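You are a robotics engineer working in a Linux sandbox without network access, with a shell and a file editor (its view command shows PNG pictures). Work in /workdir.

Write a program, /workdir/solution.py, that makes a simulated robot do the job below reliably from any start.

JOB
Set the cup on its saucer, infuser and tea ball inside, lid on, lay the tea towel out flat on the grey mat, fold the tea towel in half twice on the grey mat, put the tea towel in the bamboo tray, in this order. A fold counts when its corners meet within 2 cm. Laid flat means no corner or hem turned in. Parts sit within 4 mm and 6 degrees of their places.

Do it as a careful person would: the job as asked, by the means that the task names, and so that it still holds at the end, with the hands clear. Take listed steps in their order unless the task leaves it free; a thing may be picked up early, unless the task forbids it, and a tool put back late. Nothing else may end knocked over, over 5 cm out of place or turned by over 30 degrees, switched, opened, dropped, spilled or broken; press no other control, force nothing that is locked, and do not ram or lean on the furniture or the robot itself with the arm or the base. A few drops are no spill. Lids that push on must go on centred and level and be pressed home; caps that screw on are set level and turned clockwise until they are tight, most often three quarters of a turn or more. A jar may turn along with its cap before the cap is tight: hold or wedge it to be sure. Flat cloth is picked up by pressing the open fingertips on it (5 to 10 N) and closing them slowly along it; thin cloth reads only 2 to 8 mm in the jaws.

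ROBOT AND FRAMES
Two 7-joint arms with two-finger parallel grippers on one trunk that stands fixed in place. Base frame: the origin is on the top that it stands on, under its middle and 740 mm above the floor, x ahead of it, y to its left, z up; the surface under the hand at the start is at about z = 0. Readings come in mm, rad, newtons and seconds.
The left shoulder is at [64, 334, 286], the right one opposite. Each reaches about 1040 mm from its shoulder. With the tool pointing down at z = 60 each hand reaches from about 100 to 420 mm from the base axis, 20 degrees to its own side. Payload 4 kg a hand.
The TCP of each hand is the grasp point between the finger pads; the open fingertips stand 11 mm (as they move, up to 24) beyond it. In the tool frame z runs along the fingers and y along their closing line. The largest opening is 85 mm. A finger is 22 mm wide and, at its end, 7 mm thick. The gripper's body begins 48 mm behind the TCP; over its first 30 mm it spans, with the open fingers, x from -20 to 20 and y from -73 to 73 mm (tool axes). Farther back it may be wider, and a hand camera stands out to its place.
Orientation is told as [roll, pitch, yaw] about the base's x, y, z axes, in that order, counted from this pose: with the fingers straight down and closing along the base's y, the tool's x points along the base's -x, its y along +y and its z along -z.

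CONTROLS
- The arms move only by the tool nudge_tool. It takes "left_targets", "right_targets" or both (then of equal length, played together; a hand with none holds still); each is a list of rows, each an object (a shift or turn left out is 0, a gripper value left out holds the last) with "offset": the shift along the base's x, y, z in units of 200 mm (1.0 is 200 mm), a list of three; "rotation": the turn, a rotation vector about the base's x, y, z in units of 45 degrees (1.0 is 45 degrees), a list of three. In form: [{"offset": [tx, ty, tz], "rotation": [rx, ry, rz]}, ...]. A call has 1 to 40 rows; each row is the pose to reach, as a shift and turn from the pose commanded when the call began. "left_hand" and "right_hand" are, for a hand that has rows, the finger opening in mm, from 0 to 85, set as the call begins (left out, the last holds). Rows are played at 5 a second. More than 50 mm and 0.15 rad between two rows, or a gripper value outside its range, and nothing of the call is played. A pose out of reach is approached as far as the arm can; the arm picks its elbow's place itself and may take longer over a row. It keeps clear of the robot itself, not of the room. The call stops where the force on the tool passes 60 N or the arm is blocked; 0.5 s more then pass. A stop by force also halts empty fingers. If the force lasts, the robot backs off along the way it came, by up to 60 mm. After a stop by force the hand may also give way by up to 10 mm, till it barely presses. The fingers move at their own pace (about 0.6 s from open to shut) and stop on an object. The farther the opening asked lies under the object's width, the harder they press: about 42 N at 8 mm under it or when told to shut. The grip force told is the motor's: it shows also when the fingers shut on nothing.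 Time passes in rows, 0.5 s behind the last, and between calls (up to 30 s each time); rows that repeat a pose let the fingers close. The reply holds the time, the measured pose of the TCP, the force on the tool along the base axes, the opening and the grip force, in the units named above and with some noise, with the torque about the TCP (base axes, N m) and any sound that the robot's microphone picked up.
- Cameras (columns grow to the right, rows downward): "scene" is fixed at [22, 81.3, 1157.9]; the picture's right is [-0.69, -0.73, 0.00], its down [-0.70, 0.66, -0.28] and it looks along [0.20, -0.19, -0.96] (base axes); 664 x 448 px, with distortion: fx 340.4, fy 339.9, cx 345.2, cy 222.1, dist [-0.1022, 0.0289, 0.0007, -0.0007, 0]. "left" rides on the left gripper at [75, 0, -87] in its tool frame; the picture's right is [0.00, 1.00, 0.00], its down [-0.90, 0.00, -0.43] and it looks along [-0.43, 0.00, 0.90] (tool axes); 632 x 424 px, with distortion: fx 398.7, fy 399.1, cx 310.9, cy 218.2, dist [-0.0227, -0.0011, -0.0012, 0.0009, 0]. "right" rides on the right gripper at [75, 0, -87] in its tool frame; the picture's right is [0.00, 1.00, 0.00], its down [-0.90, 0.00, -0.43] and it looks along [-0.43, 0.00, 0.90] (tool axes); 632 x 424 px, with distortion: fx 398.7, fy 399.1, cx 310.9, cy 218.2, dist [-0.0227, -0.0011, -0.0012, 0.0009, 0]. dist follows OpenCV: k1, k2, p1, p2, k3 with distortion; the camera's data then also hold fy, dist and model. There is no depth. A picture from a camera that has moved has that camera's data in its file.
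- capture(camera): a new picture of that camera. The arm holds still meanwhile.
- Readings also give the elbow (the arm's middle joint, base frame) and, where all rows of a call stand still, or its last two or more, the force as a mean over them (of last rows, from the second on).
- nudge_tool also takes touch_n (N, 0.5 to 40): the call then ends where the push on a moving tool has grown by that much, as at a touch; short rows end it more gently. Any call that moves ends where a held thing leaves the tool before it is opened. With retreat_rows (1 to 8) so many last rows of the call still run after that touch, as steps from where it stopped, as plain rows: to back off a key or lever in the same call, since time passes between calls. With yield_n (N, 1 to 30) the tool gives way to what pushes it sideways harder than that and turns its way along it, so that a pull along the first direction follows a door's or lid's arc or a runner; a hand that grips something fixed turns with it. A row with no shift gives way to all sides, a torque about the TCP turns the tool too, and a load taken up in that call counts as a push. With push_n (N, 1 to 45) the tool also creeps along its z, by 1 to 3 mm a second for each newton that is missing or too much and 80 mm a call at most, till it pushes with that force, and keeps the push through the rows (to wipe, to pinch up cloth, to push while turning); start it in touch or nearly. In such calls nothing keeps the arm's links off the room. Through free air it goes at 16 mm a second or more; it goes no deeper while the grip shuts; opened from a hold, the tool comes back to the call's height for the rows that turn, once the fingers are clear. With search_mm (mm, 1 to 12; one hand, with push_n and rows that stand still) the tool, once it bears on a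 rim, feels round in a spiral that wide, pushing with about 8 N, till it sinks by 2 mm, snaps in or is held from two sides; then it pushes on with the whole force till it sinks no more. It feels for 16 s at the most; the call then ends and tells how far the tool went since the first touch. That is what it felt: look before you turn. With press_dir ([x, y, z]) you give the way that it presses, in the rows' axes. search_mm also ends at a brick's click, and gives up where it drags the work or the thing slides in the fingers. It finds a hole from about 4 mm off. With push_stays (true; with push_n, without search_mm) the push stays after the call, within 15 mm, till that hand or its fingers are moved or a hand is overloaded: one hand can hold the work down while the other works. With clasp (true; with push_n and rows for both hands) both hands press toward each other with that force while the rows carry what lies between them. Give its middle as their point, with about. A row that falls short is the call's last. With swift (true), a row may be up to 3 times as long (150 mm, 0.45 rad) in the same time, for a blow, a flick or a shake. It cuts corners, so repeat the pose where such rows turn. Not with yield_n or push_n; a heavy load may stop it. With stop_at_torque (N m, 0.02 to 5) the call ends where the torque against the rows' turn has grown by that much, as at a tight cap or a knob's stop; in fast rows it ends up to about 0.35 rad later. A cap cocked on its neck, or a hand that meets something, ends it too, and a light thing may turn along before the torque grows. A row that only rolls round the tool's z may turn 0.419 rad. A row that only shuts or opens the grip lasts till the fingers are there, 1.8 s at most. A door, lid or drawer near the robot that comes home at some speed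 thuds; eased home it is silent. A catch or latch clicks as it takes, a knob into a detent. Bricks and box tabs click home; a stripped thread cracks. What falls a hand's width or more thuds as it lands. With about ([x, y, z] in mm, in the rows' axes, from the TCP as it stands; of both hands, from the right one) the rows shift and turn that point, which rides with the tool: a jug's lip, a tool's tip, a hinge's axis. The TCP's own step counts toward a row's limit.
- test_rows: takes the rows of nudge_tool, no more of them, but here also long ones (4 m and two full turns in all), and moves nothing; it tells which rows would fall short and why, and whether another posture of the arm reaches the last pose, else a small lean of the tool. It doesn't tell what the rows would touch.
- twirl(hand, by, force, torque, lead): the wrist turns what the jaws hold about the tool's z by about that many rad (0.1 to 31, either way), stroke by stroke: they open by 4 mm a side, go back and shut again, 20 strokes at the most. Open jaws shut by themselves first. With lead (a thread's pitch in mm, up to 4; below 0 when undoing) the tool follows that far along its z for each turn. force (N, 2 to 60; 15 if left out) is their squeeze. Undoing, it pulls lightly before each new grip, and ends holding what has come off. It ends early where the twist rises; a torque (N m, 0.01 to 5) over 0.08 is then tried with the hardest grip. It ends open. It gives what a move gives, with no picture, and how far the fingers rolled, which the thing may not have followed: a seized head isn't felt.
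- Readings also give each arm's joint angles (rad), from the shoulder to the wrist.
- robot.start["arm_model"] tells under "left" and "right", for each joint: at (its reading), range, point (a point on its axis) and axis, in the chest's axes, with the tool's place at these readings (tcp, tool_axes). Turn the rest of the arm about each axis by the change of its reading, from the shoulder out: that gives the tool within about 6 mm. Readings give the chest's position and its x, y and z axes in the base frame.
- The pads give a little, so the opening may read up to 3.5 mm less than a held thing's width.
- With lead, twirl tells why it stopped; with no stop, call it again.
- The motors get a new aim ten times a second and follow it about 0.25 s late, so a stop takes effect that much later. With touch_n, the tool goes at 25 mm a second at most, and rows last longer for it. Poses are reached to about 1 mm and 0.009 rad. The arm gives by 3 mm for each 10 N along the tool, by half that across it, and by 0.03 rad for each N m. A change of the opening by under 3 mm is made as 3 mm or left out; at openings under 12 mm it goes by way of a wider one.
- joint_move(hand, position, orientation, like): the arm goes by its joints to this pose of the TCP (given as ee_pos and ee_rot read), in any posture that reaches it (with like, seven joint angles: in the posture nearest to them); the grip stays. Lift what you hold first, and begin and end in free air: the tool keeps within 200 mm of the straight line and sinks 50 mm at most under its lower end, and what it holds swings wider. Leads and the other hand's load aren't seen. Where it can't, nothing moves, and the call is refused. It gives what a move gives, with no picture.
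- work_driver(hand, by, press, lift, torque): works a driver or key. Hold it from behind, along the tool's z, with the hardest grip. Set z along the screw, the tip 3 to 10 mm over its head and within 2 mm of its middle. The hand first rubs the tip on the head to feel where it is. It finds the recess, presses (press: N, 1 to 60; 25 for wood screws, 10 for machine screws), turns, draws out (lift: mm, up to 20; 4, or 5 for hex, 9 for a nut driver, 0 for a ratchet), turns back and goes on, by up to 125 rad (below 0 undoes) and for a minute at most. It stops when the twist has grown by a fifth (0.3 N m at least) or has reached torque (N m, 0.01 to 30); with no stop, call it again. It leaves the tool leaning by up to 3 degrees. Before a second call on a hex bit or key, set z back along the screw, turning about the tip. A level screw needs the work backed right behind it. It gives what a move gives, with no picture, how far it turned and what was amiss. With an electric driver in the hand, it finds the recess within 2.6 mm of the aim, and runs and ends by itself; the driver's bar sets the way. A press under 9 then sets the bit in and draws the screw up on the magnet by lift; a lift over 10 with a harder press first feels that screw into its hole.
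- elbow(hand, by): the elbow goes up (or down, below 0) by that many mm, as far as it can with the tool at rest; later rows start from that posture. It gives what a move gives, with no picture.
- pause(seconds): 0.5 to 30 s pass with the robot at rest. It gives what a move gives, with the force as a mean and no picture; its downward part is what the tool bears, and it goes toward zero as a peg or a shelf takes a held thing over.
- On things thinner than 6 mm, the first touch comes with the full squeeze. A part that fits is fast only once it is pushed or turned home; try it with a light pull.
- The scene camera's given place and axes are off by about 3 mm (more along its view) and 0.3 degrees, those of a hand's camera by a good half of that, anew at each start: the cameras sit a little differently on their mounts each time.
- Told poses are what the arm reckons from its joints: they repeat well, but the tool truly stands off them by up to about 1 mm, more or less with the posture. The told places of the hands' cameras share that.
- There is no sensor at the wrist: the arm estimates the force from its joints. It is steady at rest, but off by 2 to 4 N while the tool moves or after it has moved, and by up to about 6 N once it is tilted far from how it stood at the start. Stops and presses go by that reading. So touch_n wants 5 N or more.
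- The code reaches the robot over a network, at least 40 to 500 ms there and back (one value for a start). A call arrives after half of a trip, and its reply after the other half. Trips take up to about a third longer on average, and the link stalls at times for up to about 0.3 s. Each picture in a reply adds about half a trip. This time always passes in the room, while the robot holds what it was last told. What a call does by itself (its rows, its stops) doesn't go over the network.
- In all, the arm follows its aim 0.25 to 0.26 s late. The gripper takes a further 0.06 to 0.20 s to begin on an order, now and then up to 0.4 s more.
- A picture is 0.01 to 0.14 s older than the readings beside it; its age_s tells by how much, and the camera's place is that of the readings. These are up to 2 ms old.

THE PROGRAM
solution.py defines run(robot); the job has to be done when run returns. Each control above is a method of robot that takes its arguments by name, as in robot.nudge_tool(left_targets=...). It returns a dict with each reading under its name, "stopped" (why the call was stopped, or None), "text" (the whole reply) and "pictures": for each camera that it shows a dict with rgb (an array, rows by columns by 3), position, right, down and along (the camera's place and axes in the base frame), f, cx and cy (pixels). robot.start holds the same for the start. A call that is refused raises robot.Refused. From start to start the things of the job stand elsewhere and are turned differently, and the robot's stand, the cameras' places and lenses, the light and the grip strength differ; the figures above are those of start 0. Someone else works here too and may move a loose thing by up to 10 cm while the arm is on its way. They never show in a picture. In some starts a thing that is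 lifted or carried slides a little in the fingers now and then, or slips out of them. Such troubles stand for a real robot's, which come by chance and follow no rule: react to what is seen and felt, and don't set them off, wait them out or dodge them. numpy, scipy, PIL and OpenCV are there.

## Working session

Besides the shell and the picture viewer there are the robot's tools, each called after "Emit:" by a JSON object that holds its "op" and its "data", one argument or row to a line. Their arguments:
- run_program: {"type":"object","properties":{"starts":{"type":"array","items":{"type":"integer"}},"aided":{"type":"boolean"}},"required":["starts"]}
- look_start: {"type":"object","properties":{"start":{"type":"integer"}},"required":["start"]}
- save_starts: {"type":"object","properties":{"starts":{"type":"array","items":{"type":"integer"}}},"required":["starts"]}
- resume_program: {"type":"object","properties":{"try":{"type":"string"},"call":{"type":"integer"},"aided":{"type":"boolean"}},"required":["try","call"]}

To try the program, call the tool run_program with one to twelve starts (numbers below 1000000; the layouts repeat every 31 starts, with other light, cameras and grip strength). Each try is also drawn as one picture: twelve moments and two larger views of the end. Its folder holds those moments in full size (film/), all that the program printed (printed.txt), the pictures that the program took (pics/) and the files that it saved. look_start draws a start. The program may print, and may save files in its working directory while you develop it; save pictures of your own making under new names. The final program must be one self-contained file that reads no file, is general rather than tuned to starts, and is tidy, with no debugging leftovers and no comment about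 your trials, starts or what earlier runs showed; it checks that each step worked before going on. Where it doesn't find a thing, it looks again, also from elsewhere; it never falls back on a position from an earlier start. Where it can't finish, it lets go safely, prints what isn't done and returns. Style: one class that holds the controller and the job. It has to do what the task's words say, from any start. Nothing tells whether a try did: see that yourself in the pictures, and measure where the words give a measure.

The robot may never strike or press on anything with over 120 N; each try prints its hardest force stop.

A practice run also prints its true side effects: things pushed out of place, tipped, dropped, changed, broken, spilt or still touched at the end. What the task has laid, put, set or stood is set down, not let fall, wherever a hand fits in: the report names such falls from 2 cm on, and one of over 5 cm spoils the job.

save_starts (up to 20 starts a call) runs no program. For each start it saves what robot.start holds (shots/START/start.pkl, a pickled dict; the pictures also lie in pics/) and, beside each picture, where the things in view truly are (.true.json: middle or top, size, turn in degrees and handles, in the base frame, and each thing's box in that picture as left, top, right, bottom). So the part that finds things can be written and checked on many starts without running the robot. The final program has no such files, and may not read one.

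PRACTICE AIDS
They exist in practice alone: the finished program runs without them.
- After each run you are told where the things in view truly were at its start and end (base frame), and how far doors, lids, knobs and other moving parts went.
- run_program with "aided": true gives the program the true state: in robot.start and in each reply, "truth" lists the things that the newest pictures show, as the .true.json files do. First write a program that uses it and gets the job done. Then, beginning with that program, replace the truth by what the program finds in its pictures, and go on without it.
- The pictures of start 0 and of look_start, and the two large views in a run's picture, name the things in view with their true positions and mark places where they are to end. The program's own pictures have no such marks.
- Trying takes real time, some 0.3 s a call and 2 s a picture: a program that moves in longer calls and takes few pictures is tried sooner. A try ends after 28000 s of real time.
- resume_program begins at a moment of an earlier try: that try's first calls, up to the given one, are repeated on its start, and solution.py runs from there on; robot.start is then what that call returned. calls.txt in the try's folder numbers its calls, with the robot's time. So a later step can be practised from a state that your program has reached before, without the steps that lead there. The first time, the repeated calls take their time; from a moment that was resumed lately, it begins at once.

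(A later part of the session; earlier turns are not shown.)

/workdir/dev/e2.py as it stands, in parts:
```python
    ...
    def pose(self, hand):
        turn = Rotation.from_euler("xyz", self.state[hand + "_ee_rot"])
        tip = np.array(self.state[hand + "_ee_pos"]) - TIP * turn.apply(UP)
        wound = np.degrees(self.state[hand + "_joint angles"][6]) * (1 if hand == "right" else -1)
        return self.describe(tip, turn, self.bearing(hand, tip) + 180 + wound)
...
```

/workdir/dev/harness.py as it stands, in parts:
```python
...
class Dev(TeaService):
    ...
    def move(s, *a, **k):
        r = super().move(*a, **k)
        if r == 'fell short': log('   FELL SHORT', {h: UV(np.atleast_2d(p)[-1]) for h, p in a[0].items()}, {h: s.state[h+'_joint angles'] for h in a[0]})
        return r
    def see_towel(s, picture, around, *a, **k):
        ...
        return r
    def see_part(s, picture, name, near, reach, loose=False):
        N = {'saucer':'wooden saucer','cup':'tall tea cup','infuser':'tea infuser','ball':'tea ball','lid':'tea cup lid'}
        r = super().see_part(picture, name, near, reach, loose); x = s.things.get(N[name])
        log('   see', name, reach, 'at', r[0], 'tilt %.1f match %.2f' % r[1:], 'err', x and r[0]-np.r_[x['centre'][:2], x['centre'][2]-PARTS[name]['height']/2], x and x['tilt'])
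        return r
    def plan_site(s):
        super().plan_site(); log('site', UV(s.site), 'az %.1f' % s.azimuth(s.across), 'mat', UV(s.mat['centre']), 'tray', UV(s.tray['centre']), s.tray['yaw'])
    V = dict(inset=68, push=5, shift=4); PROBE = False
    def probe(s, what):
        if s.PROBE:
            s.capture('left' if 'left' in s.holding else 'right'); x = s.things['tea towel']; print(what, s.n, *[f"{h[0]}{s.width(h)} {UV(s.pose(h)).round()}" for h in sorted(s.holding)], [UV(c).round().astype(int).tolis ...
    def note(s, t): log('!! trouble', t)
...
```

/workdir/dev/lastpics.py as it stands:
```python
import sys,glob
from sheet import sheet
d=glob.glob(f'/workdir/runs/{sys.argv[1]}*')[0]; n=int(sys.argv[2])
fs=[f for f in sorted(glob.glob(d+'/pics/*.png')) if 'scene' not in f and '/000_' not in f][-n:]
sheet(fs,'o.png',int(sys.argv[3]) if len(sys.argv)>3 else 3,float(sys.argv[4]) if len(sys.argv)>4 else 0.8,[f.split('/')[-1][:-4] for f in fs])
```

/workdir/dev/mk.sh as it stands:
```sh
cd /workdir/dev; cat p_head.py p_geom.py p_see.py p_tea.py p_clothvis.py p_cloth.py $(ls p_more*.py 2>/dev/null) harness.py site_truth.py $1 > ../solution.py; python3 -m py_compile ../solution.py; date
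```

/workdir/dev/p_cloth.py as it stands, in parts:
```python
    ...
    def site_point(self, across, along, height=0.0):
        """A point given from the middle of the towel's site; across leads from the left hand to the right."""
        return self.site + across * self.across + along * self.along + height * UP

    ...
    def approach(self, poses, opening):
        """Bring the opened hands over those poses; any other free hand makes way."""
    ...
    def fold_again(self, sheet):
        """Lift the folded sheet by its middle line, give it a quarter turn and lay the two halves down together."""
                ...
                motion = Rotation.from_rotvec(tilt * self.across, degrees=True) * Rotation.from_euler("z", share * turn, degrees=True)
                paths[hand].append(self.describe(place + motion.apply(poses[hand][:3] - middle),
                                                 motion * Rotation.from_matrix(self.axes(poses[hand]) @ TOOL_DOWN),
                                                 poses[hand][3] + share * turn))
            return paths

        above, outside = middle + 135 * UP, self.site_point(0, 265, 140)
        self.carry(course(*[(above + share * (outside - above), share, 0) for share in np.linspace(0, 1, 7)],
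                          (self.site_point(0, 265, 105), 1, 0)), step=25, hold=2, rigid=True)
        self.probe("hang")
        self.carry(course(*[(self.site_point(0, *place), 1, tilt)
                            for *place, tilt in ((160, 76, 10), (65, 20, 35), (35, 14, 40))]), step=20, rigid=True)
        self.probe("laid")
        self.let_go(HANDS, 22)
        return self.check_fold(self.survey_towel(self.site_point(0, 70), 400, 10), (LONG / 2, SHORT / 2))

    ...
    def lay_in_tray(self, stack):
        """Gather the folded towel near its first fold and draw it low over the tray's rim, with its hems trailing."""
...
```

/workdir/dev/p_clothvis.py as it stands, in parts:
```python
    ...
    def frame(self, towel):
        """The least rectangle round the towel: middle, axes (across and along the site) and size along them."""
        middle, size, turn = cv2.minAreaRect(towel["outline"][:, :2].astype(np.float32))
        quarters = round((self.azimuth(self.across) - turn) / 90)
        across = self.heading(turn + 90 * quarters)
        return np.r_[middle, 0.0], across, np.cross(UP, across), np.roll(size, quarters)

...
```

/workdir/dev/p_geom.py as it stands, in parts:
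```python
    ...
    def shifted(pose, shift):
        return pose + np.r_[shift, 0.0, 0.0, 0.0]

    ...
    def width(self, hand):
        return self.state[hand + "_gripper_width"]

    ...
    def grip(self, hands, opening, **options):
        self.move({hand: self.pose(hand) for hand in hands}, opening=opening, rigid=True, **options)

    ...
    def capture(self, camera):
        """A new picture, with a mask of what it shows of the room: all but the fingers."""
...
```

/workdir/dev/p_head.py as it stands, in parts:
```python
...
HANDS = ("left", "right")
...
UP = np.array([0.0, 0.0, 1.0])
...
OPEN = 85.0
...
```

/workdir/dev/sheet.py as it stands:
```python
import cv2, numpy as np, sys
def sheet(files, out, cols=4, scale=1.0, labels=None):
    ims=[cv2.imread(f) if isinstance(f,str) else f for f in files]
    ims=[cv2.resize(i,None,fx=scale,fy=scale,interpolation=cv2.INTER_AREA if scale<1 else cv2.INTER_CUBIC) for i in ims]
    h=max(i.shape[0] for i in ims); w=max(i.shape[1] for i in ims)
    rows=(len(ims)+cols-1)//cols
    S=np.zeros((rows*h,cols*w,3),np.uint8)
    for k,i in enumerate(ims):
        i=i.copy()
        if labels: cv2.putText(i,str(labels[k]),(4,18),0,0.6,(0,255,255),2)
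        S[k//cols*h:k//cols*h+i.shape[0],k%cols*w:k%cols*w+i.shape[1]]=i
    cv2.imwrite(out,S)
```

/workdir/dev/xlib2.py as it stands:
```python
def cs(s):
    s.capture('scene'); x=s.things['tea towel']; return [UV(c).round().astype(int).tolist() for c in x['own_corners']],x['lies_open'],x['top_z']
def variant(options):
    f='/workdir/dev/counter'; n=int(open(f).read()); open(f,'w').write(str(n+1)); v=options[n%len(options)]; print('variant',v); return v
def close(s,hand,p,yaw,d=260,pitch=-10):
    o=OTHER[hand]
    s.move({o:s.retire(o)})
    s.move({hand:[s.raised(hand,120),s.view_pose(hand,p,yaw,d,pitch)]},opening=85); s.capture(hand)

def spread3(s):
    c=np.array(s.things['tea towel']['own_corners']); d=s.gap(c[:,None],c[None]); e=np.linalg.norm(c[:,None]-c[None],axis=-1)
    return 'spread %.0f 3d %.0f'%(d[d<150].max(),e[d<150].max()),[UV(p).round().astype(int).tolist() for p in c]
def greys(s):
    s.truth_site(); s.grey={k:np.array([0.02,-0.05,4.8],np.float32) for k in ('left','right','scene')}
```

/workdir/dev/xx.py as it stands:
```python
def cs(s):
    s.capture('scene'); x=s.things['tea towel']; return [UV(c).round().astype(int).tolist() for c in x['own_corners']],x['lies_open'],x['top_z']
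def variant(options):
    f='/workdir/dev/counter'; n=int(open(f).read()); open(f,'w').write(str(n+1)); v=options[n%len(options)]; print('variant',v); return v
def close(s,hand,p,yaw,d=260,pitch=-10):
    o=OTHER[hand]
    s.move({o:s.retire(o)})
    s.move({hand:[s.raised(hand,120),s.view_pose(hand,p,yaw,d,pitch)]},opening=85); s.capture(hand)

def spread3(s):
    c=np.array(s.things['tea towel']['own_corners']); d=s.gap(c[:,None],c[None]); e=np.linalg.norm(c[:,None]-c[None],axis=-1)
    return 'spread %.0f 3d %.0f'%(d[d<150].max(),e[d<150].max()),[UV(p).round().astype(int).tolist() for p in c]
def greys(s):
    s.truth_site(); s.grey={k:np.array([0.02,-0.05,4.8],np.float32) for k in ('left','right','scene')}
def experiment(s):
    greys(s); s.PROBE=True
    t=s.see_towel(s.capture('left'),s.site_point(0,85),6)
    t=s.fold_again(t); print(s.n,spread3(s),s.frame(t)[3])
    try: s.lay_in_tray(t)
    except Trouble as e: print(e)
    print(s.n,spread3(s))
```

```bash
cd /workdir/dev; cat ../runs/120_start1/log.txt | cut -c1-220; ls ../runs/120_start1/pics; python3 lastpics.py 120 5 3 0.8
```

```text
site [396.4 128.4   0. ]
#1 cap left [[249, 287, 2], [543, 286, 2], [547, 283, 1], [250, 286, 1]] 0.51 10.0
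   seen 1 whole True area 0.485 [([544, 111], 0.51), ([548, 286], 0.8), ([248, 288], 0.76), ([249, 110], 0.43)]
#2 t=180.1  L[397.1 261.2 154.1] tw91 [-24.  -0.] w85.1 F[ 0 -1  1] R[401.7 132.5 152.8] tw202 [-14.   0.] w85.1 F[1 0 0] E[ 352. -165.  699.]
#3 t=181.7 joint_move R[402.1 132.5 153.1] tw202 [-14.   0.] w85.1 F[0 1 1] E[ 337. -159.  701.] [-0.222, 0.173, -0.59, 2.229, -0.009, 0.546, 0.449]
#4 t=184.0  L[397.9 261.4  18.4] tw91 [-24.  -0.] w85.1 F[0 0 0] R[399.9 132.2  14.4] tw201 [-14.   0.] w85.1 F[ 2  1 -1] E[408. -16. 645.]
#5 t=186.3  L[398.2 261.4  -5.5] tw92 [-24.   0.] w85.1 F[0 0 2] stopped in row 7 (left hand): the force on the tool changed by as much as was asked; the c
#6 t=188.6  R[399.7 132.5  -8.4] tw201 [-14.   0.] w85.1 F[0 0 1] E[417.  11. 627.] stopped in row 7 (right hand): the force on the tool changed by as much as was asked; the 
#7 t=190.5  L[398.7 261.5  -3.8] tw92 [-24.   0.] w79.2 F[-1  1  6] R[401.  132.6  -6.3] tw202 [-14.   0.] w79.2 F[0 1 8] E[418.   8. 628.]
#8 t=191.7  L[399.  261.8  -2. ] tw91 [-24.   0.] w73.6 F[-1  1  7] R[400.6 132.7  -4.5] tw202 [-14.   0.] w73.6 F[ 0  2 10] E[416.   6. 630.]
#9 t=193.0  L[400.6 262.1  -0.3] tw91 [-24.  -0.] w66.4 F[ 0 -2  7] R[401.6 132.2  -2.5] tw202 [-14.   0.] w67.5 F[ 1  1 10] E[417.   4. 631.]
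#10 t=194.2  L[400.3 262.1   1.2] tw91 [-24.  -0.] w60.5 F[ 1 -1  7] R[401.4 131.9  -1. ] tw202 [-14.   0.] w60.5 F[2 2 7] E[416.   2. 633.]
#11 t=195.4  L[400.3 262.7   2.1] tw91 [-24.  -0.] w54.1 F[ 1 -1  6] R[402.1 132.2   0.2] tw202 [-14.   0.] w54.7 F[2 1 8] E[416.   0. 634.]
#12 t=196.7  L[400.1 262.7   3.3] tw91 [-24.  -0.] w49.3 F[ 0 -1  8] R[401.4 131.8   1.4] tw201 [-14.   0.] w49.3 F[2 1 9] E[415.  -1. 634.]
#13 t=198.1  L[400.1 263.    4.1] tw91 [-24.  -0.] w41.9 F[ 0 -1  7] R[401.5 131.2   2.2] tw201 [-14.   0.] w42.9 F[2 1 6] E[416.  -3. 635.]
#14 t=199.6  L[400.  263.5   5.1] tw91 [-24.   0.] w36.5 F[ 0 -2  6] R[401.3 130.6   3.3] tw201 [-14.   0.] w36.5 F[1 1 7] E[414.  -3. 636.]
#15 t=200.9  L[399.7 263.7   5.6] tw91 [-24.  -0.] w30.4 F[-1 -1  8] R[401.6 130.6   3.7] tw201 [-14.   0.] w30.1 F[2 1 6] E[414.  -4. 637.]
#16 t=202.3  L[400.3 263.6   6. ] tw91 [-24.   0.] w23.7 F[-1 -2  6] R[401.8 130.2   4.1] tw201 [-14.   0.] w23.7 F[1 1 6] E[415.  -5. 637.]
#17 t=203.7  L[400.  264.    6.1] tw91 [-24.  -0.] w18.4 F[ 0 -2  5] R[402.1 130.    4.6] tw201 [-14.   0.] w17.9 F[1 1 6] E[413.  -4. 637.]
#18 t=206.0  L[400.1 264.5   6.2] tw91 [-24.  -0.] w11.2 F[ 0 -1  5] R[401.6 130.    4.6] tw202 [-14.   0.] w4.0 F[-1  2  7] E[415.  -6. 637.]
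#19 cap left [[288, 289, 2], [508, 282, 1], [512, 280, 1], [290, 288, 1]] 0.38 37.0
#20 t=212.4  L[327.1 393.9 101.2] tw167 [-24.   0.] w2.9 F[ 0 -2  0] R[462.6 392.4 101.2] tw287 [-14.   0.] w4.0 F[0 0 0] E[523.  84. 487.]
#21 cap left [[311, 383, -10], [313, 392, -4], [372, 387, -51], [383, 385, -60]] 0.09 133.0
#22 t=220.0  L[329.  163.   14.6] tw183 [-19. -41.] w3.2 F[ 2 -3  0] R[463.9 164.4  13.3] tw302 [-12.  41.] w4.0 F[ 2  1 -1] E[ 636. -226.  501.]
#23 cap left [[308, 270, 6], [310, 262, 5], [372, 318, 1], [387, 322, 6]] 0.26 39.0
#24 t=221.9  L[329.  163.2  14.4] tw183 [-19. -41.] w22.1 F[ 1 -3  0] R[464.1 164.4  13.3] tw302 [-12.  41.] w22.1 F[ 2  1 -1] E[ 636. -226.  501.]
#25 t=223.2  L[304.8 128.1  56.6] tw187 [-19. -41.] w22.1 F[ 1 -1 -2] R[478.7 126.2  57.7] tw307 [-12.  40.] w22.1 F[ 2  2 -2] E[ 612. -322.  502.]
#26 t=225.4  L[305.1 128.4 159.8] tw187 [-19. -41.] w22.1 F[ 1 -1  0] R[478.4 126.4 160. ] tw307 [-12.  41.] w22.1 F[ 2  1 -1] E[ 567. -372.  530.]
#27 t=230.6  L[375.6 197.1 270.3] tw188 [-20.   0.] w85.1 F[ 0 -2 -1] R[725.2 -32.3 300.1] tw180 [ 0. -0.] w85.1 F[ 0  0 -1] E[ 462. -199.  664.]
#28 cap left [[308, 270, 7], [308, 262, 5], [372, 318, 1], [387, 322, 6]] 0.29 31.0
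   seen 2 whole True area 0.263 [([490, 274], 0.47), ([308, 271], 0.6)]
   fold size [182.  193.4] fill 0.805 at [398.8 224.    0. ] az -45.3
   TRUE fold_again spread 99 [[-35, -35, 28, 43], [23, 32, -25, -29], [7, 5, 1, 6]] 0.29 31.0
Traceback (most recent call last):
  File "solution.py", line 1392, in run
    try: experiment(s)
         ~~~~~~~~~~^^^
  File "solution.py", line 1413, in experiment
    t=s.fold_again(t); print(s.n,spread3(s),s.frame(t)[3])
  File "solution.py", line 1239, in fold_again
    return self.check_fold(self.survey_towel(self.site_point(0, 70), 400, 10), (LONG / 2, SHORT / 2))
           ~~~~~~~~~~~~~~~^^^^^^^^^^^^^^^^^^^^^^^^^^^^^^^^^^^^^^^^^^^^^^^^^^^^^^^^^^^^^^^^^^^^^^^^^^^
  File "solution.py", line 1358, in check_fold
    return super().check_fold(t, w)
           ~~~~~~~~~~~~~~~~~~^^^^^^
  File "solution.py", line 1179, in check_fold
    raise Trouble("the fold came out crooked")
<run_path>.Trouble: the fold came out crooked

real 164
096_left.json
096_left.png
097_left.json
097_left.png
117_left.json
117_left.png
120_left.json
120_left.png
122_left.json
122_left.png
128_left.json
128_left.png
```

View /workdir/dev/o.png

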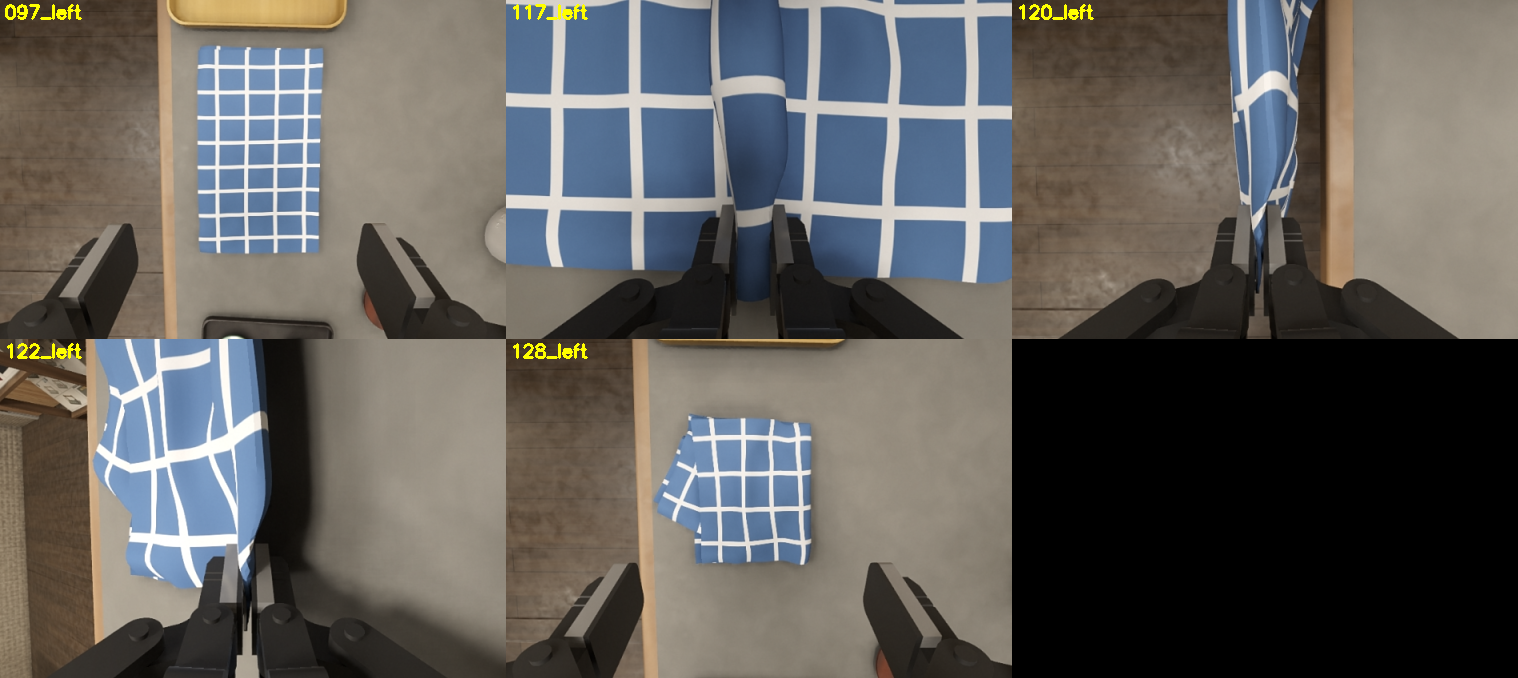

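```bash
cd /workdir/runs; for d in 11[0-9]_start1 120_start1; do echo == $d; grep -hE "^(variant|shut|0 |36 |hang|laid|[0-9]+ \(')" $d/printed.txt | cut -c1-200; done
```

```text
== 110_start1
variant {'back': 50, 'shut': 52, 'push': 10, 'lean': 55, 'deep': 22}
== 111_start1
variant {}
shut 16 2.4 [195. 378.   1.] [[183, 398, 1], [469, 346, -42], [474, 342, -39], [185, 366, 0]]
== 112_start1
variant {'turn': 0, 'push': 10, 'steps': (76, 68, 58, 48, 36, 22, 0), 'off': 0}
== 113_start1
variant {'turn': 0, 'push': 10, 'steps': (76, 68, 58, 48, 36, 22, 0), 'off': 0}
0 13.1 [351. 200.   3.] [2.7, -0.8, 10.2] ('spread 11 3d 11', [[412, 279, 1], [407, 276, 7], [417, 273, 7], [415, 275, 2]])
== 114_start1
variant {'turn': 90, 'push': 10, 'steps': (76, 68, 58, 48, 36, 22, 0), 'off': 0}
0 8.0 [348. 200.   4.] [0.5, 1.7, 11.3] ('spread 12 3d 13', [[415, 243, 1], [414, 243, 6], [426, 240, 9], [421, 240, 2]])
== 115_start1
variant {}
== 116_start1
variant {}
0 16 l10.4 [396. 263.   7.] r8.8 [398. 132.   5.] [[286, 286, 2], [497, 281, 2], [518, 278, 1], [288, 285, 1]]
hang 18 l4.8 [329. 394.  98.] r4.5 [461. 392.  99.] [[309, 374, -4], [315, 402, -11], [317, 385, -26], [320, 385, -11]]
laid 20 l4.8 [331. 162.  16.] r4.5 [462. 164.  13.] [[308, 262, 1], [310, 271, 5], [313, 285, 1], [309, 264, 2]]
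25 ('spread 25 3d 25', [[308, 262, 1], [310, 272, 5], [313, 286, 1], [308, 264, 2]]) [175.9 159.4]
0 40 r7.2 [425. 208.   4.] [[341, 267, 2], [346, 271, 5], [349, 286, 1], [342, 269, 3]]
== 117_start1
variant {'push': 22, 'pre': 1}
36 13 l88.0 [399. 247. -31.] r88.0 [397. 142. -35.] [[293, 291, 2], [512, 283, 2], [516, 280, 1], [292, 289, 1]]
0 16 l88.0 [399. 247. -31.] r88.0 [397. 142. -35.] [[293, 291, 3], [512, 283, 2], [516, 280, 1], [292, 289, 1]]
== 118_start1
variant {'push': 10, 'steps': (66, 58, 48, 36, 22, 0)}
36 10 l36.5 [397. 260.   5.] r37.1 [396. 133.   3.] [[267, 290, 2], [532, 283, 2], [536, 280, 1], [269, 288, 1]]
0 13 l5.1 [395. 260.   6.] r8.0 [396. 133.   4.] [[281, 288, 2], [517, 279, 2], [530, 275, 1], [279, 286, 1]]
hang 15 l4.5 [331. 394. 108.] r4.8 [461. 392. 109.] [[310, 383, -8], [305, 422, -10], [320, 395, -46], [319, 392, -18]]
laid 17 l4.5 [332. 164.  15.] r4.0 [460. 165.  13.] [[308, 277, 2], [296, 279, 1], [315, 313, 1], [315, 284, 1]]
== 119_start1
variant {'push': 5, 'steps': (85, 78, 72, 66, 60, 54, 48, 42, 36, 30, 24, 18, 0)}
36 15 l36.0 [396. 264.   6.] r36.8 [397. 131.   3.] [[274, 288, 2], [521, 285, 2], [525, 282, 1], [276, 288, 1]]
0 20 l5.1 [396. 264.   8.] r8.3 [397. 130.   5.] [[293, 289, 2], [498, 283, 3], [510, 279, 1], [294, 288, 1]]
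hang 22 l5.1 [327. 393. 101.] r4.8 [462. 392. 101.] [[306, 380, -3], [315, 405, -9], [315, 390, -24], [313, 389, -9]]
laid 24 l5.1 [329. 163.  15.] r4.8 [463. 164.  13.] [[308, 265, 1], [310, 272, 6], [313, 284, 1], [310, 269, 2]]
29 ('spread 20 3d 20', [[308, 265, 1], [310, 272, 6], [313, 284, 1], [310, 269, 2]]) [178.4 155.7]
== 120_start1
shut 19 l11.2 [400. 264.   6.] r4.0 [402. 130.   5.] [[288, 289, 2], [508, 282, 1], [512, 280, 1], [290, 288, 1]]
hang 21 l2.9 [327. 394. 101.] r4.0 [463. 392. 101.] [[311, 383, -10], [313, 392, -4], [372, 387, -51], [383, 385, -60]]
laid 23 l3.2 [329. 163.  15.] r4.0 [464. 164.  13.] [[308, 270, 6], [310, 262, 5], [372, 318, 1], [387, 322, 6]]
```

```bash
cd /workdir/dev; cat > xg.py <<'E'
def experiment(s):
    greys(s); s.PROBE=True
    t=s.see_towel(s.capture('left'),s.site_point(0,85),6)
    g=s.gather
    def W(k): print(k,[s.width(h) for h in HANDS],[s.state[h+'_finger_force'] for h in HANDS])
    def gather(poses):
        g(poses); W('0')
        s.grip(poses,0,hold=5); W('hold')
        for dz in (4,4,6):
            s.move({h:s.shifted(s.pose(h),dz*UP) for h in poses},rigid=True,hold=2); W(dz)
        s.probe('up')
        for k in range(2):
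            s.grip(poses,16); s.grip(poses,0,hold=1); W('again')
        s.probe('again')
    s.gather=gather
    t=s.fold_again(t); print(s.n,spread3(s),s.frame(t)[3])
    s.gather=g
    try: s.lay_in_tray(t)
    except Trouble as e: print(e)
    print(s.n,spread3(s))
E
cat xlib2.py xg.py > xx.py; bash mk.sh xx.py
```

```text
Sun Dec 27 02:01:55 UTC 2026
```

Emit:
{"op": "resume_program", "data": {
  "try": "061_start1",
  "call": 71,
  "aided": true
}}

```text
start 1: the program ran to its end; ended at 254 s after 38 calls; force stops 0; side effects: none; picture: runs/121_start1/film.png
truly, at the start (base frame, mm): wooden saucer middle [117.0, -133.0, 8.0], turned -60.0 degrees; tall tea cup middle [160.0, 39.0, 39.0], turned 42.0 degrees; tea infuser middle [99.0, 108.0, 29.0], turned 42.0 degrees; tea ball middle [170.0, 171.0, 16.0], turned 42.0 degrees; tea cup lid middle [231.0, 103.0, 19.0], turned 42.0 degrees; tea towel middle [531.0, -667.0, 18.0], its own corners [[549.0, -780.0, 1.0], [497.0, -696.0, 3.0], [507.0, -511.0, 1.0], [498.0, -713.0, 6.0]], 20% lying open; grey mat top [300.0, -223.0, 0.0], turned 135.0 degrees; towel basket top [629.0, -344.0, 4.0], turned 134.0 degrees; bamboo tray middle [629.0, -344.0, 14.0], turned 134.0 degrees
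truly, at the end (base frame, mm): wooden saucer middle [117.0, -133.0, 8.0], turned -60.0 degrees; tall tea cup middle [160.0, 39.0, 39.0], turned 42.0 degrees; tea infuser middle [99.0, 108.0, 29.0], turned 42.0 degrees; tea ball middle [170.0, 171.0, 16.0], turned 42.0 degrees; tea towel middle [451.0, -134.0, 7.0], its own corners [[411.0, -24.0, 7.0], [416.0, -33.0, 7.0], [530.0, -47.0, 16.0], [528.0, -39.0, 5.0]], 31% lying open; grey mat top [300.0, -223.0, 0.0], turned 135.0 degrees; towel basket top [629.0, -344.0, 4.0], turned 134.0 degrees; bamboo tray middle [629.0, -344.0, 14.0], turned 134.0 degrees; black tray middle [164.0, 103.0, 7.0], turned 132.0 degrees
shut 19 l11.2 [399. 264.   6.] r8.3 [402. 130.   4.] [[286, 288, 2], [507, 285, 2], [512, 283, 1], [288, 287, 1]]
0 [11.2, 8.3] [23.7, 15.9]
hold [11.2, 8.3] [24.0, 16.4]
4 [10.9, 8.0] [23.8, 16.2]
4 [10.9, 8.0] [23.6, 15.3]
6 [10.9, 8.0] [23.8, 15.0]
up 24 l10.9 [398. 265.  15.] r8.0 [401. 130.  15.] [[284, 287, 2], [506, 284, 2], [511, 282, 1], [286, 286, 1]]
again [10.9, 4.0] [24.2, 23.5]
again [10.9, 5.1] [23.8, 4.4]
again 29 l10.9 [398. 264.  15.] r5.1 [401. 130.  15.] [[284, 286, 2], [506, 282, 2], [511, 280, 1], [286, 286, 1]]
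hang 31 l2.9 [329. 394. 105.] r4.8 [464. 393. 105.] [[313, 399, -8], [320, 400, -2], [427, 402, -75], [403, 368, -78]]
laid 33 l2.9 [328. 163.  14.] r4.8 [463. 164.  14.] [[308, 274, 7], [317, 267, 5], [407, 342, 16], [401, 346, 5]]
EXC ^^^^^^^^^^^^^^^^^^^^^^^^^^^^^^^^^^^^^^^^
  File "solution.py", line 1358, in check_fold
    return super().check_fold(t, w)
           ~~~~~~~~~~~~~~~~~~^^^^^^
  File "solution.py", line 1179, in check_fold
    raise Trouble("the fold came out crooked")
<run_path>.Trouble: the fold came out crooked
```

```bash
cd /workdir/dev; cat > xg.py <<'E'
def experiment(s):
    greys(s); s.PROBE=True
    t=s.see_towel(s.capture('left'),s.site_point(0,85),6)
    g=s.gather
    def W(k): print(k,[s.width(h) for h in HANDS],[s.state[h+'_finger_force'] for h in HANDS])
    def gather(poses):
        s.approach(poses, OPEN)
        for k,steps in enumerate(((85,76,67,58,49,40,31,22),(54,45,36,27,18,0))):
            if k:
                s.move({h:s.shifted(poses[h],6*UP) for h in poses},rigid=True); s.grip(poses,steps[0]); s.probe('between')
            for hand, pose in poses.items():
                s.holding.add(hand)
                s.move({hand: s.shifted(pose, -25 * UP)}, step=5, rigid=True, touch_n=5)
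            for opening in steps[1:]:
                s.grip(poses, opening, push_n=5)
        s.probe('shut'); W('0')
    s.gather=gather
    t=s.fold_again(t); print(s.n,spread3(s),s.frame(t)[3])
    s.gather=g
    try: s.lay_in_tray(t)
    except Trouble as e: print(e)
    print(s.n,spread3(s))
E
sed -i 's/(self.site_point(0, 265, 105), 1, 0)/(self.site_point(0, 265, self.V["hang"]), 1, 0)/' p_cloth.py; sed -i 's/V = dict(inset=68, push=5, shift=4)/V = dict(inset=68, push=5, shift=4, hang=93)/' harness.py
cat xlib2.py xg.py > xx.py; bash mk.sh xx.py
```

```text
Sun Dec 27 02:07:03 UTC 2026
```

Emit:
{"op": "resume_program", "data": {
  "try": "061_start1",
  "call": 71,
  "aided": true
}}

```text
start 1: the program ran to its end; ended at 294 s after 70 calls; force stops 0; side effects: none; picture: runs/122_start1/film.png
truly, at the start (base frame, mm): wooden saucer middle [117.0, -133.0, 8.0], turned -60.0 degrees; tall tea cup middle [160.0, 39.0, 39.0], turned 42.0 degrees; tea infuser middle [99.0, 108.0, 29.0], turned 42.0 degrees; tea ball middle [170.0, 171.0, 16.0], turned 42.0 degrees; tea cup lid middle [231.0, 103.0, 19.0], turned 42.0 degrees; tea towel middle [531.0, -667.0, 18.0], its own corners [[549.0, -780.0, 1.0], [497.0, -696.0, 3.0], [507.0, -511.0, 1.0], [498.0, -713.0, 6.0]], 20% lying open; grey mat top [300.0, -223.0, 0.0], turned 135.0 degrees; towel basket top [629.0, -344.0, 4.0], turned 134.0 degrees; bamboo tray middle [629.0, -344.0, 14.0], turned 134.0 degrees
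truly, at the end (base frame, mm): wooden saucer middle [117.0, -133.0, 8.0], turned -60.0 degrees; tall tea cup middle [160.0, 39.0, 39.0], turned 42.0 degrees; tea infuser middle [99.0, 108.0, 29.0], turned 42.0 degrees; tea ball middle [170.0, 171.0, 16.0], turned 42.0 degrees; tea cup lid middle [231.0, 103.0, 19.0], turned 42.0 degrees; tea towel middle [573.0, -279.0, 23.0], its own corners [[525.0, -182.0, 5.0], [650.0, -262.0, 7.0], [583.0, -181.0, 1.0], [506.0, -204.0, 6.0]], 24% lying open; grey mat top [300.0, -223.0, 0.0], turned 135.0 degrees; towel basket top [629.0, -344.0, 4.0], turned 134.0 degrees; bamboo tray middle [629.0, -344.0, 14.0], turned 134.0 degrees; black tray middle [164.0, 103.0, 7.0], turned 132.0 degrees
between 16 l54.1 [396. 262.   6.] r54.1 [400. 130.   6.] [[268, 281, 1], [519, 280, 1], [532, 274, 1], [271, 281, 1]]
shut 24 l5.1 [397. 262.   7.] r4.0 [401. 132.   4.] [[293, 281, 2], [498, 276, 1], [512, 272, 1], [294, 280, 1]]
0 [5.1, 4.0] [24.2, 23.8]
hang 26 l5.1 [330. 394.  91.] r4.0 [460. 392.  88.] [[305, 375, -11], [317, 412, -15], [326, 392, -31], [327, 383, -15]]
laid 28 l5.1 [331. 162.  15.] r4.0 [462. 164.  12.] [[304, 260, 2], [317, 269, 17], [326, 281, 4], [327, 254, 13]]
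33 ('spread 28 3d 29', [[305, 261, 2], [317, 268, 16], [325, 280, 3], [327, 252, 12]]) [185.4 159.8]
shut 52 r10.4 [418. 200.   4.] [[349, 272, 5], [361, 268, 15], [373, 285, 4], [371, 258, 14]]
rim 54 r10.4 [614. 203.  58.] [[409, 215, 3], [552, 264, 21], [430, 250, 1], [438, 226, 10]]
in 56 r10.4 [714. 201.  20.] [[499, 241, 8], [651, 268, 7], [538, 285, 1], [501, 215, 9]]
open 65 r84.8 [724. 200.  -5.] [[500, 243, 5], [645, 274, 7], [540, 284, 1], [502, 214, 6]]
the fold came out crooked
70 ('spread 148 3d 148', [[500, 243, 5], [645, 274, 7], [540, 284, 1], [502, 214, 6]])
```

```bash
cd /workdir/dev; python3 lastpics.py 122 12 4 0.7; grep -n "fold size\|TRUE" ../runs/122_start1/log.txt
```

```text
37:   fold size [185.4 159.8] fill 0.886 at [395.9 200.6   0. ] az -47.1
38:   TRUE fold_again spread 29 [[-14, -1, 6, 9], [5, -3, -15, 13], [2, 16, 3, 12]] 0.27 26.0
77:   fold size [244.8 132.7] fill 0.754 at [610.  218.5   0. ] az -51.2
78:   TRUE lay_in_tray spread 155 [[-45, 95, -10, -40], [16, -31, -30, 45], [5, 7, 1, 6]] 0.24 55.0
```

View /workdir/dev/o.png

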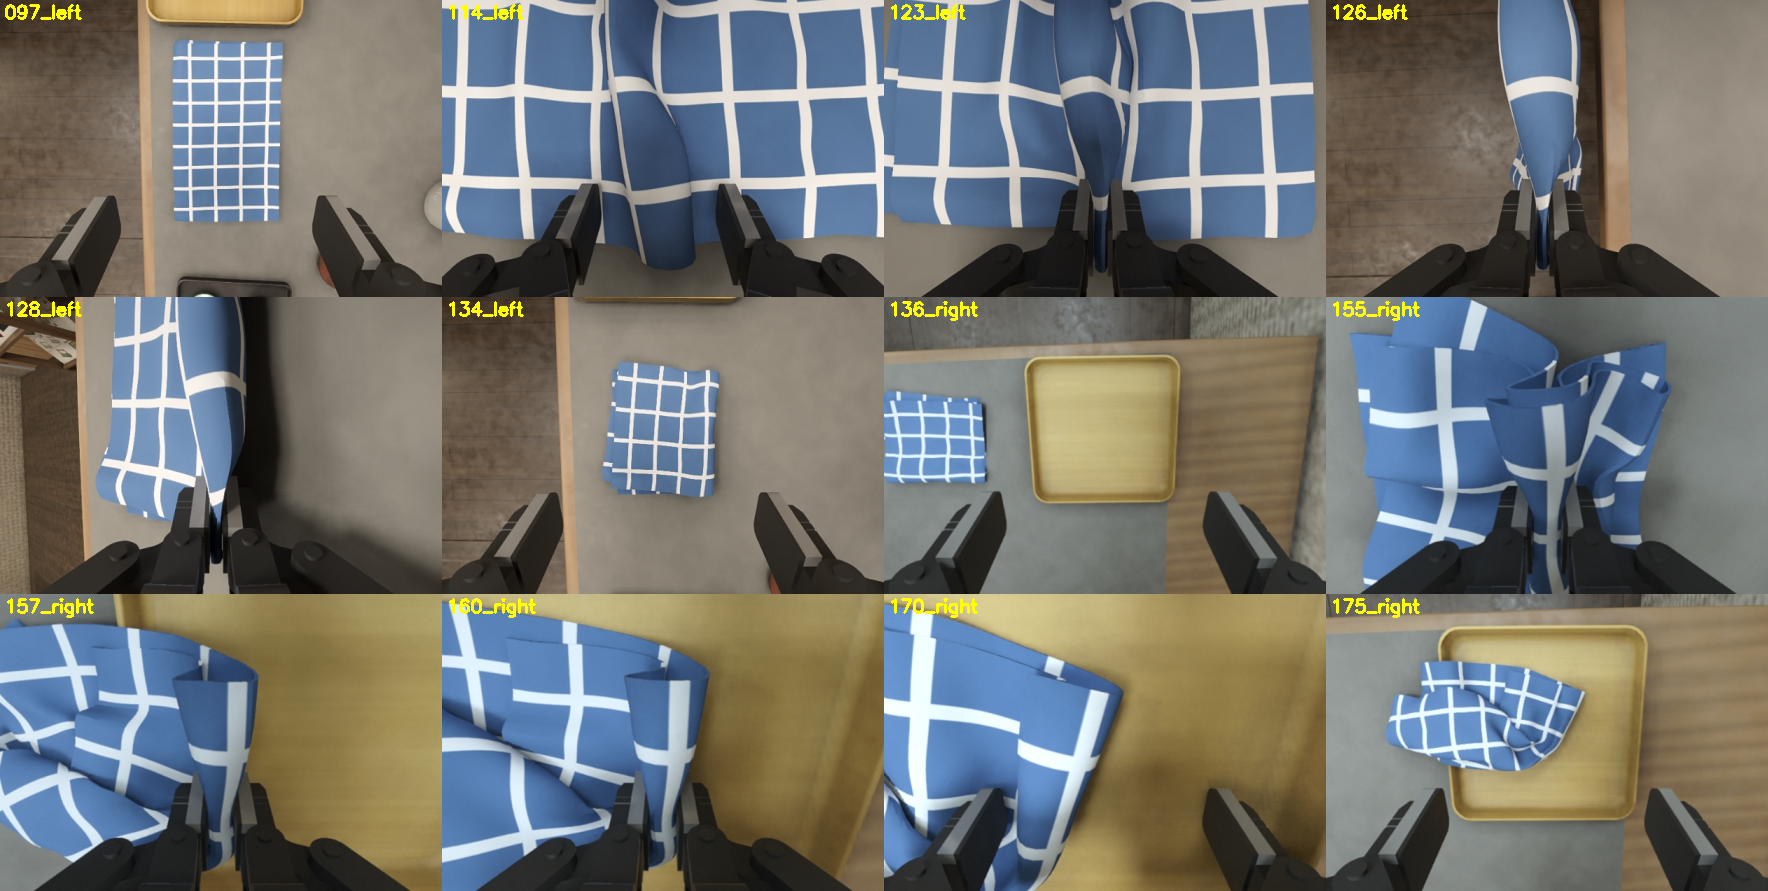

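```bash
cd /workdir/dev; ls old old/*/ | head -100; grep -rhA1 -E "def (fold_again|lay_in_tray|turn_to_tray|scoop[a-z_]*|tunnel[a-z_]*|fold_twice|slide[a-z_]*)\(" old | grep '"""' | sort | uniq -c; ls -t x*.py | head -50
```

```text
old:
055
056
057
065
066
082
088
096
101
109
120
harness.py
p_cloth.py
p_clothvis.py
p_geom.py
p_head.py

old/055/:
harness.py
p_cloth.py
p_clothvis.py
p_geom.py
p_head.py

old/056/:
harness.py
p_cloth.py
p_clothvis.py
p_geom.py
p_head.py

old/057/:
harness.py
p_cloth.py
p_clothvis.py
p_geom.py
p_head.py

old/065/:
p_cloth.py
p_clothvis.py
p_geom.py
p_head.py

old/066/:
p_cloth.py
p_clothvis.py
p_geom.py
p_head.py
p_see.py
p_tea.py

old/082/:
harness.py
p_cloth.py
p_clothvis.py
p_geom.py
p_head.py
p_see.py
p_tea.py

old/088/:
p_cloth.py
p_clothvis.py
p_geom.py
p_head.py
p_see.py
p_tea.py

old/096/:
harness.py
p_cloth.py
p_clothvis.py
p_geom.py
p_head.py
p_see.py
p_tea.py

old/101/:
harness.py
p_cloth.py
p_clothvis.py
p_geom.py
p_head.py
p_see.py
p_tea.py

old/109/:
harness.py
p_cloth.py
p_clothvis.py
p_geom.py
p_head.py
p_see.py
p_tea.py

old/120/:
harness.py
p_cloth.py
      1         """Carry the folded towel by its hems and drape it into the bamboo tray from the far end."""
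      1         """Gather the folded towel near its first fold and draw it low over the tray's rim, with its hems trailing."""
      1         """Lay the sheet's left side on its right side.
      3         """Lift the folded sheet by its middle and lay the two halves down together.
      1         """Lift the folded sheet by its middle line, give it a quarter turn and lay the two halves down together."""
      1         """Press the open fingertips on the folded towel and slide it round, until its first fold faces the tray."""
      2         """Press the open fingertips on the folded towel and slide it round, until its last fold faces the tray."""
xx.py
xg.py
xw.py
xt.py
xf.py
xe.py
xd.py
xc.py
xb.py
xa.py
x9.py
x8.py
x7.py
xlib2.py
x6.py
x5.py
x4.py
x1.py
x3.py
xlib.py
x2.py
```

```bash
cd /workdir/dev; sed -n '/def fold_once/,/# ---.*the job/p' old/109/p_cloth.py; echo ======; sed -n '/def fold_again/,/# ---.*the job/p' old/056/p_cloth.py; echo =====; sed -n '/def fold_again/,/# ---.*the job/p' old/082/p_cloth.py | head -60
```

```text
    def fold_once(self, towel):
        """Lift the towel by the middles of its long hems and lay the two halves down together."""
        _, across, along, _ = self.frame(towel)
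        corners, poses = self.corners(towel), {}
        for hand, inward, hem in zip(HANDS, (across, -across), (corners[[0, 3]], corners[[1, 2]])):
            middle = self.between_stripes(towel, hem.mean(0), along, STRIPE_PITCH * LONG, inward)
            choices = self.pinch_poses(hand, middle + 12 * inward, along)
            if not choices:
                raise Trouble("the long hems are out of reach")
            poses[hand] = min(choices, key=lambda pose: self.heading(pose[3]) @ across)
        self.pinch(poses)
        width = self.pair_station()[2]

        def course(*places):
            return self.pair_path([self.station(self.site_point(0, *place), self.across, width) for place in places])

        self.carry(course((0, 110), (60, 200), (265, 190), (265, 165)), step=30, hold=2)
        self.go(course((150, 137), (10, 16), (-5, 7)), step=25)
        self.let_go(HANDS, 30)
        return self.check_fold(self.survey_towel(self.site_point(0, 85), 470, 6), (SHORT, LONG / 2))

    def aimed(self, key):
        """The left hand's pose for a key [x, y, z, swing, lean, turn].

        The fingers lean toward the robot, or that many degrees anticlockwise from there; turn rolls the
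        hand about them, and at -90 and 90 one finger is above the other.
        """
        swing, lean, turn = key[3:]
        pose = self.make_pose("left", self.site, self.azimuth(-self.along))
        return np.r_[key[:3], pose[3] + swing + turn, lean * self.heading(-turn)[:2]]

    def aimed_path(self, *keys):
        """Close waypoints that lead the left hand on from the first key through the others."""
        path = []
        for start, end in zip(keys, keys[1:]):
            swing, lean, turn = end[3:] - start[3:]
            angle = np.linalg.norm([swing + turn, lean, np.radians(max(start[4], end[4])) * turn])
            path += list(np.linspace(start, end, 2 + int(angle / 7.5))[1:])
        return [self.aimed(key) for key in path]

    def press(self, point, yaw, opening):
        """Set the right hand's open fingertips lightly on the cloth."""
        pose = self.table_pose("right", point, yaw, 0)
        self.go({"right": [self.raised("right", 70), self.shifted(pose, 70 * UP), self.shifted(pose, 16 * UP)]}, opening=opening)
        self.move({"right": self.shifted(pose, -25 * UP)}, step=5, rigid=True, touch_n=5)

    def take_by_faces(self, towel, inset, swing, depth):
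        """Grip all layers of the folded towel at its hems, that far from its left side and that deep.

        The right hand slides the hems over the table's edge and stays pressed on the towel. The left hand's
        lower finger scoops them up from below and strokes them straight. Returns the left hand's key and
        where the towel's middle has come to.
        """
        middle, across, along, size = self.frame(towel)
        left = self.free_side + 25
        goal = self.site_point(left + size[0] / 2, self.edge + OVERHANG - size[1] / 2)

        def key(out, pad, opening=OPEN):
            """The lower pad at that height, with its tip that far outside the edge."""
            place = self.site_point(left + inset, self.edge + out - 13 * (opening / OPEN) ** 3, pad + opening / 2)
            return np.r_[place, swing, 90, -90]

        upright = np.r_[self.site_point(left + inset, self.edge + 40, 220), swing, 0, -90]
        self.go({"left": [self.way_up("left"), self.aimed(upright)]}, opening=OPEN)
        self.straighten("left")
        self.holding.add("left")
        self.go({"left": self.aimed_path(upright, key(60, 40), key(45, -OVERHANG - 12))}, rigid=True)
        self.press(middle - 45 * along, self.azimuth(across) + 225, OPEN)
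        slid = np.r_[(goal - 45 * self.along)[:2], self.pose("right")[2:]]
        slid[3] += self.wrapped(self.azimuth(self.across) - self.azimuth(across))
        self.go({"right": slid}, step=15, rigid=True, push_n=5)
        self.probe("slid")
        self.go({"left": self.aimed(key(-30, -OVERHANG - 12))}, step=10, rigid=True, touch_n=8)
        self.go({"left": [self.aimed(key(out, pad)) for out, pad in ((-30, -50), (0, -42), (12, -33))]}, step=6, rigid=True)
        self.probe("scooped")
        last = key(OVERHANG - depth, 1, 0)
        self.go({"left": self.aimed(key(OVERHANG - depth - 6, -3, 18))}, step=5, opening=18, rigid=True)
        self.go({"left": self.aimed(last)}, step=5, rigid=True)
        self.probe("level")
        self.grip(["left"], 0, hold=1)
        self.probe("shut")
        self.check_hold()
        return last, goal

    def draw_back(self, key, middle):
        """Slide the sheet back onto the mat, turned a little; the left fingers come upright, which takes the curl out
        of the corner they hold. Returns their key."""
        across = self.heading(self.azimuth(self.across) + SLANT)
        along = np.cross(UP, across)
        reach = (SHORT / 2 * across + LONG / 4 * along) @ self.along
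        goal = self.site_point((middle - self.site) @ self.across, self.mat_edge - 18 - reach)

        def moved(pose):
            offset = pose[:3] - middle
            return np.r_[goal + offset @ self.across * across + offset @ self.along * along + offset[2] * UP, pose[3] + SLANT, pose[4:]]

        steep = np.r_[key[:2], 9, key[3], 25, key[5]]
        self.carry({"left": self.aimed_path(key, steep)}, rigid=True)
        steep[4] = self.V["steep"]
        self.carry({"left": self.aimed(moved(steep)), "right": moved(self.pose("right"))}, step=14, rigid=True)
        return moved(steep), goal

    def fold_again(self, sheet):
        """Lay the sheet's left side on its right side.

        The left hand carries the two loose corners, the right hand the end of the first fold.
        """
        key, middle = self.draw_back(*self.take_by_faces(sheet, 22, 0, self.V["depth"]))
        sheet = self.look_at_towel("right", middle + 30 * self.across, self.azimuth(self.across) + 260, 430, 4)
        if not sheet:
            raise Trouble("the folded towel is not to be seen")
        near_left, near_right, far_right, _ = self.corners(sheet)
        along = self.unit(far_right - near_right + np.cross(UP, near_right - near_left))
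        across, middle = np.cross(along, UP), (near_left + near_right) / 2
        pinch = self.table_pose("right", near_left + 16 * across + 14 * along, self.azimuth(along) + 180, 0)
        self.approach({"right": pinch}, PINCH)
        self.holding.add("right")
        self.move({"right": self.shifted(pinch, -10 * UP)}, step=5, rigid=True, touch_n=6)
        self.move({"right": self.shifted(self.pose("right"), PINCH / 2 * across)}, step=10, opening=0, hold=1, rigid=True, push_n=8)
        self.check_hold()
        self.probe("pinched")

        def arc(start, share, height, beyond):
            """A place on the way from a point over the fold line to its mirror image."""
            radius = (middle - start[:3]) @ across
            return (start[:3] + (radius + beyond / 2) * (1 - np.cos(np.pi * share)) * across
                    + (share * (height - start[2]) + np.sin(np.pi * share) * (0.8 * radius - 10)) * UP)

        right, shares = self.pose("right"), np.linspace(0, 1, 27)[1:]
        keys = [np.r_[arc(key, share, 15, self.V["beyond"]) - 3 * np.sin(np.pi * share) * along, key[3] + 8 * share,
                      np.interp(share, (0, 0.4), (key[4], 50)), -90 + 170 * share] for share in shares]
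        self.carry({"left": [self.aimed(key) for key in keys],
                    "right": [np.r_[arc(right, share, 14, self.V["rbeyond"]), right[3:]] for share in shares]}, rigid=True)
        self.probe("over")
        self.grip(["right"], 25)
        self.holding.remove("right")
        self.move({"right": [self.shifted(self.pose("right"), ahead * across - 6 * UP) for ahead in (8, 38)]}, step=15)
        self.press(far_right - 35 * across - 90 * along, self.azimuth(across) + 200, 20)
        self.slip_off(keys[-1], 45 * along + 6 * UP)
        return self.check_fold(self.survey_towel(far_right - 75 * across - 90 * along, 400, 10), (SHORT / 2, LONG / 2))

    def slip_off(self, key, shift):
        """Open the left hand and draw its lower finger out from under the cloth, which the right hand holds down."""
        self.grip(["left"], 16)
        self.holding.clear()
        self.move({"left": self.aimed(self.shifted(key, shift))}, step=12, rigid=True)
        self.probe("slipped")
        high = self.shifted(key, shift + 90 * UP)
        self.move({"left": self.aimed_path(key, high, np.r_[self.site_point(0, 200, 220), 0, 0, 0])}, rigid=True)

    # --------------------------------------------------- putting the towel away

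    def lay_in_tray(self, stack):
        """Carry the folded towel by its hems and drape it into the bamboo tray from the far end."""
        turn = (self.tray["yaw"] - self.azimuth(self.across) + 45) % 90 - 45
        way = self.heading(self.azimuth(self.across) + turn)
        key, _ = self.take_by_faces(stack, self.frame(stack)[3][0] / 2, 10, 28)
        self.move({"right": self.retire("right")})
        keys = [np.r_[self.tray["centre"] + ahead * way + height * UP, key[3] + 90 + turn, lean, -90]
                for ahead, height, lean in ((0, 215, 80), (82, 205, 80), (78, 160, 80), (10, 90, 58), (-62, 22, 35))]
        lifted = self.shifted(key, 60 * UP - 20 * self.along), self.shifted(key, 215 * UP - 50 * self.along)
        self.carry({"left": self.aimed_path(key, *lifted, *keys[:2])}, step=25, hold=3, rigid=True)
        self.probe("hung")
        self.carry({"left": self.aimed_path(*keys[1:])}, step=16, rigid=True)
        self.probe("draped")
        self.press(self.tray["centre"] + 15 * way, self.azimuth(way) + 180, 60)
        self.slip_off(keys[-1], 30 * UP - 28 * way)
        stack = self.look_at_towel("right", self.tray["centre"], self.azimuth(way) + 180, 370, 14)
        if self.outside(self.tray, self.check_fold(stack, (LONG / 2, SHORT / 2))["outline"]).max() > -4:
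            raise Trouble("the towel lies on the tray's rim")

    # -------------------------------------------------------------------- the job
======
=====
```

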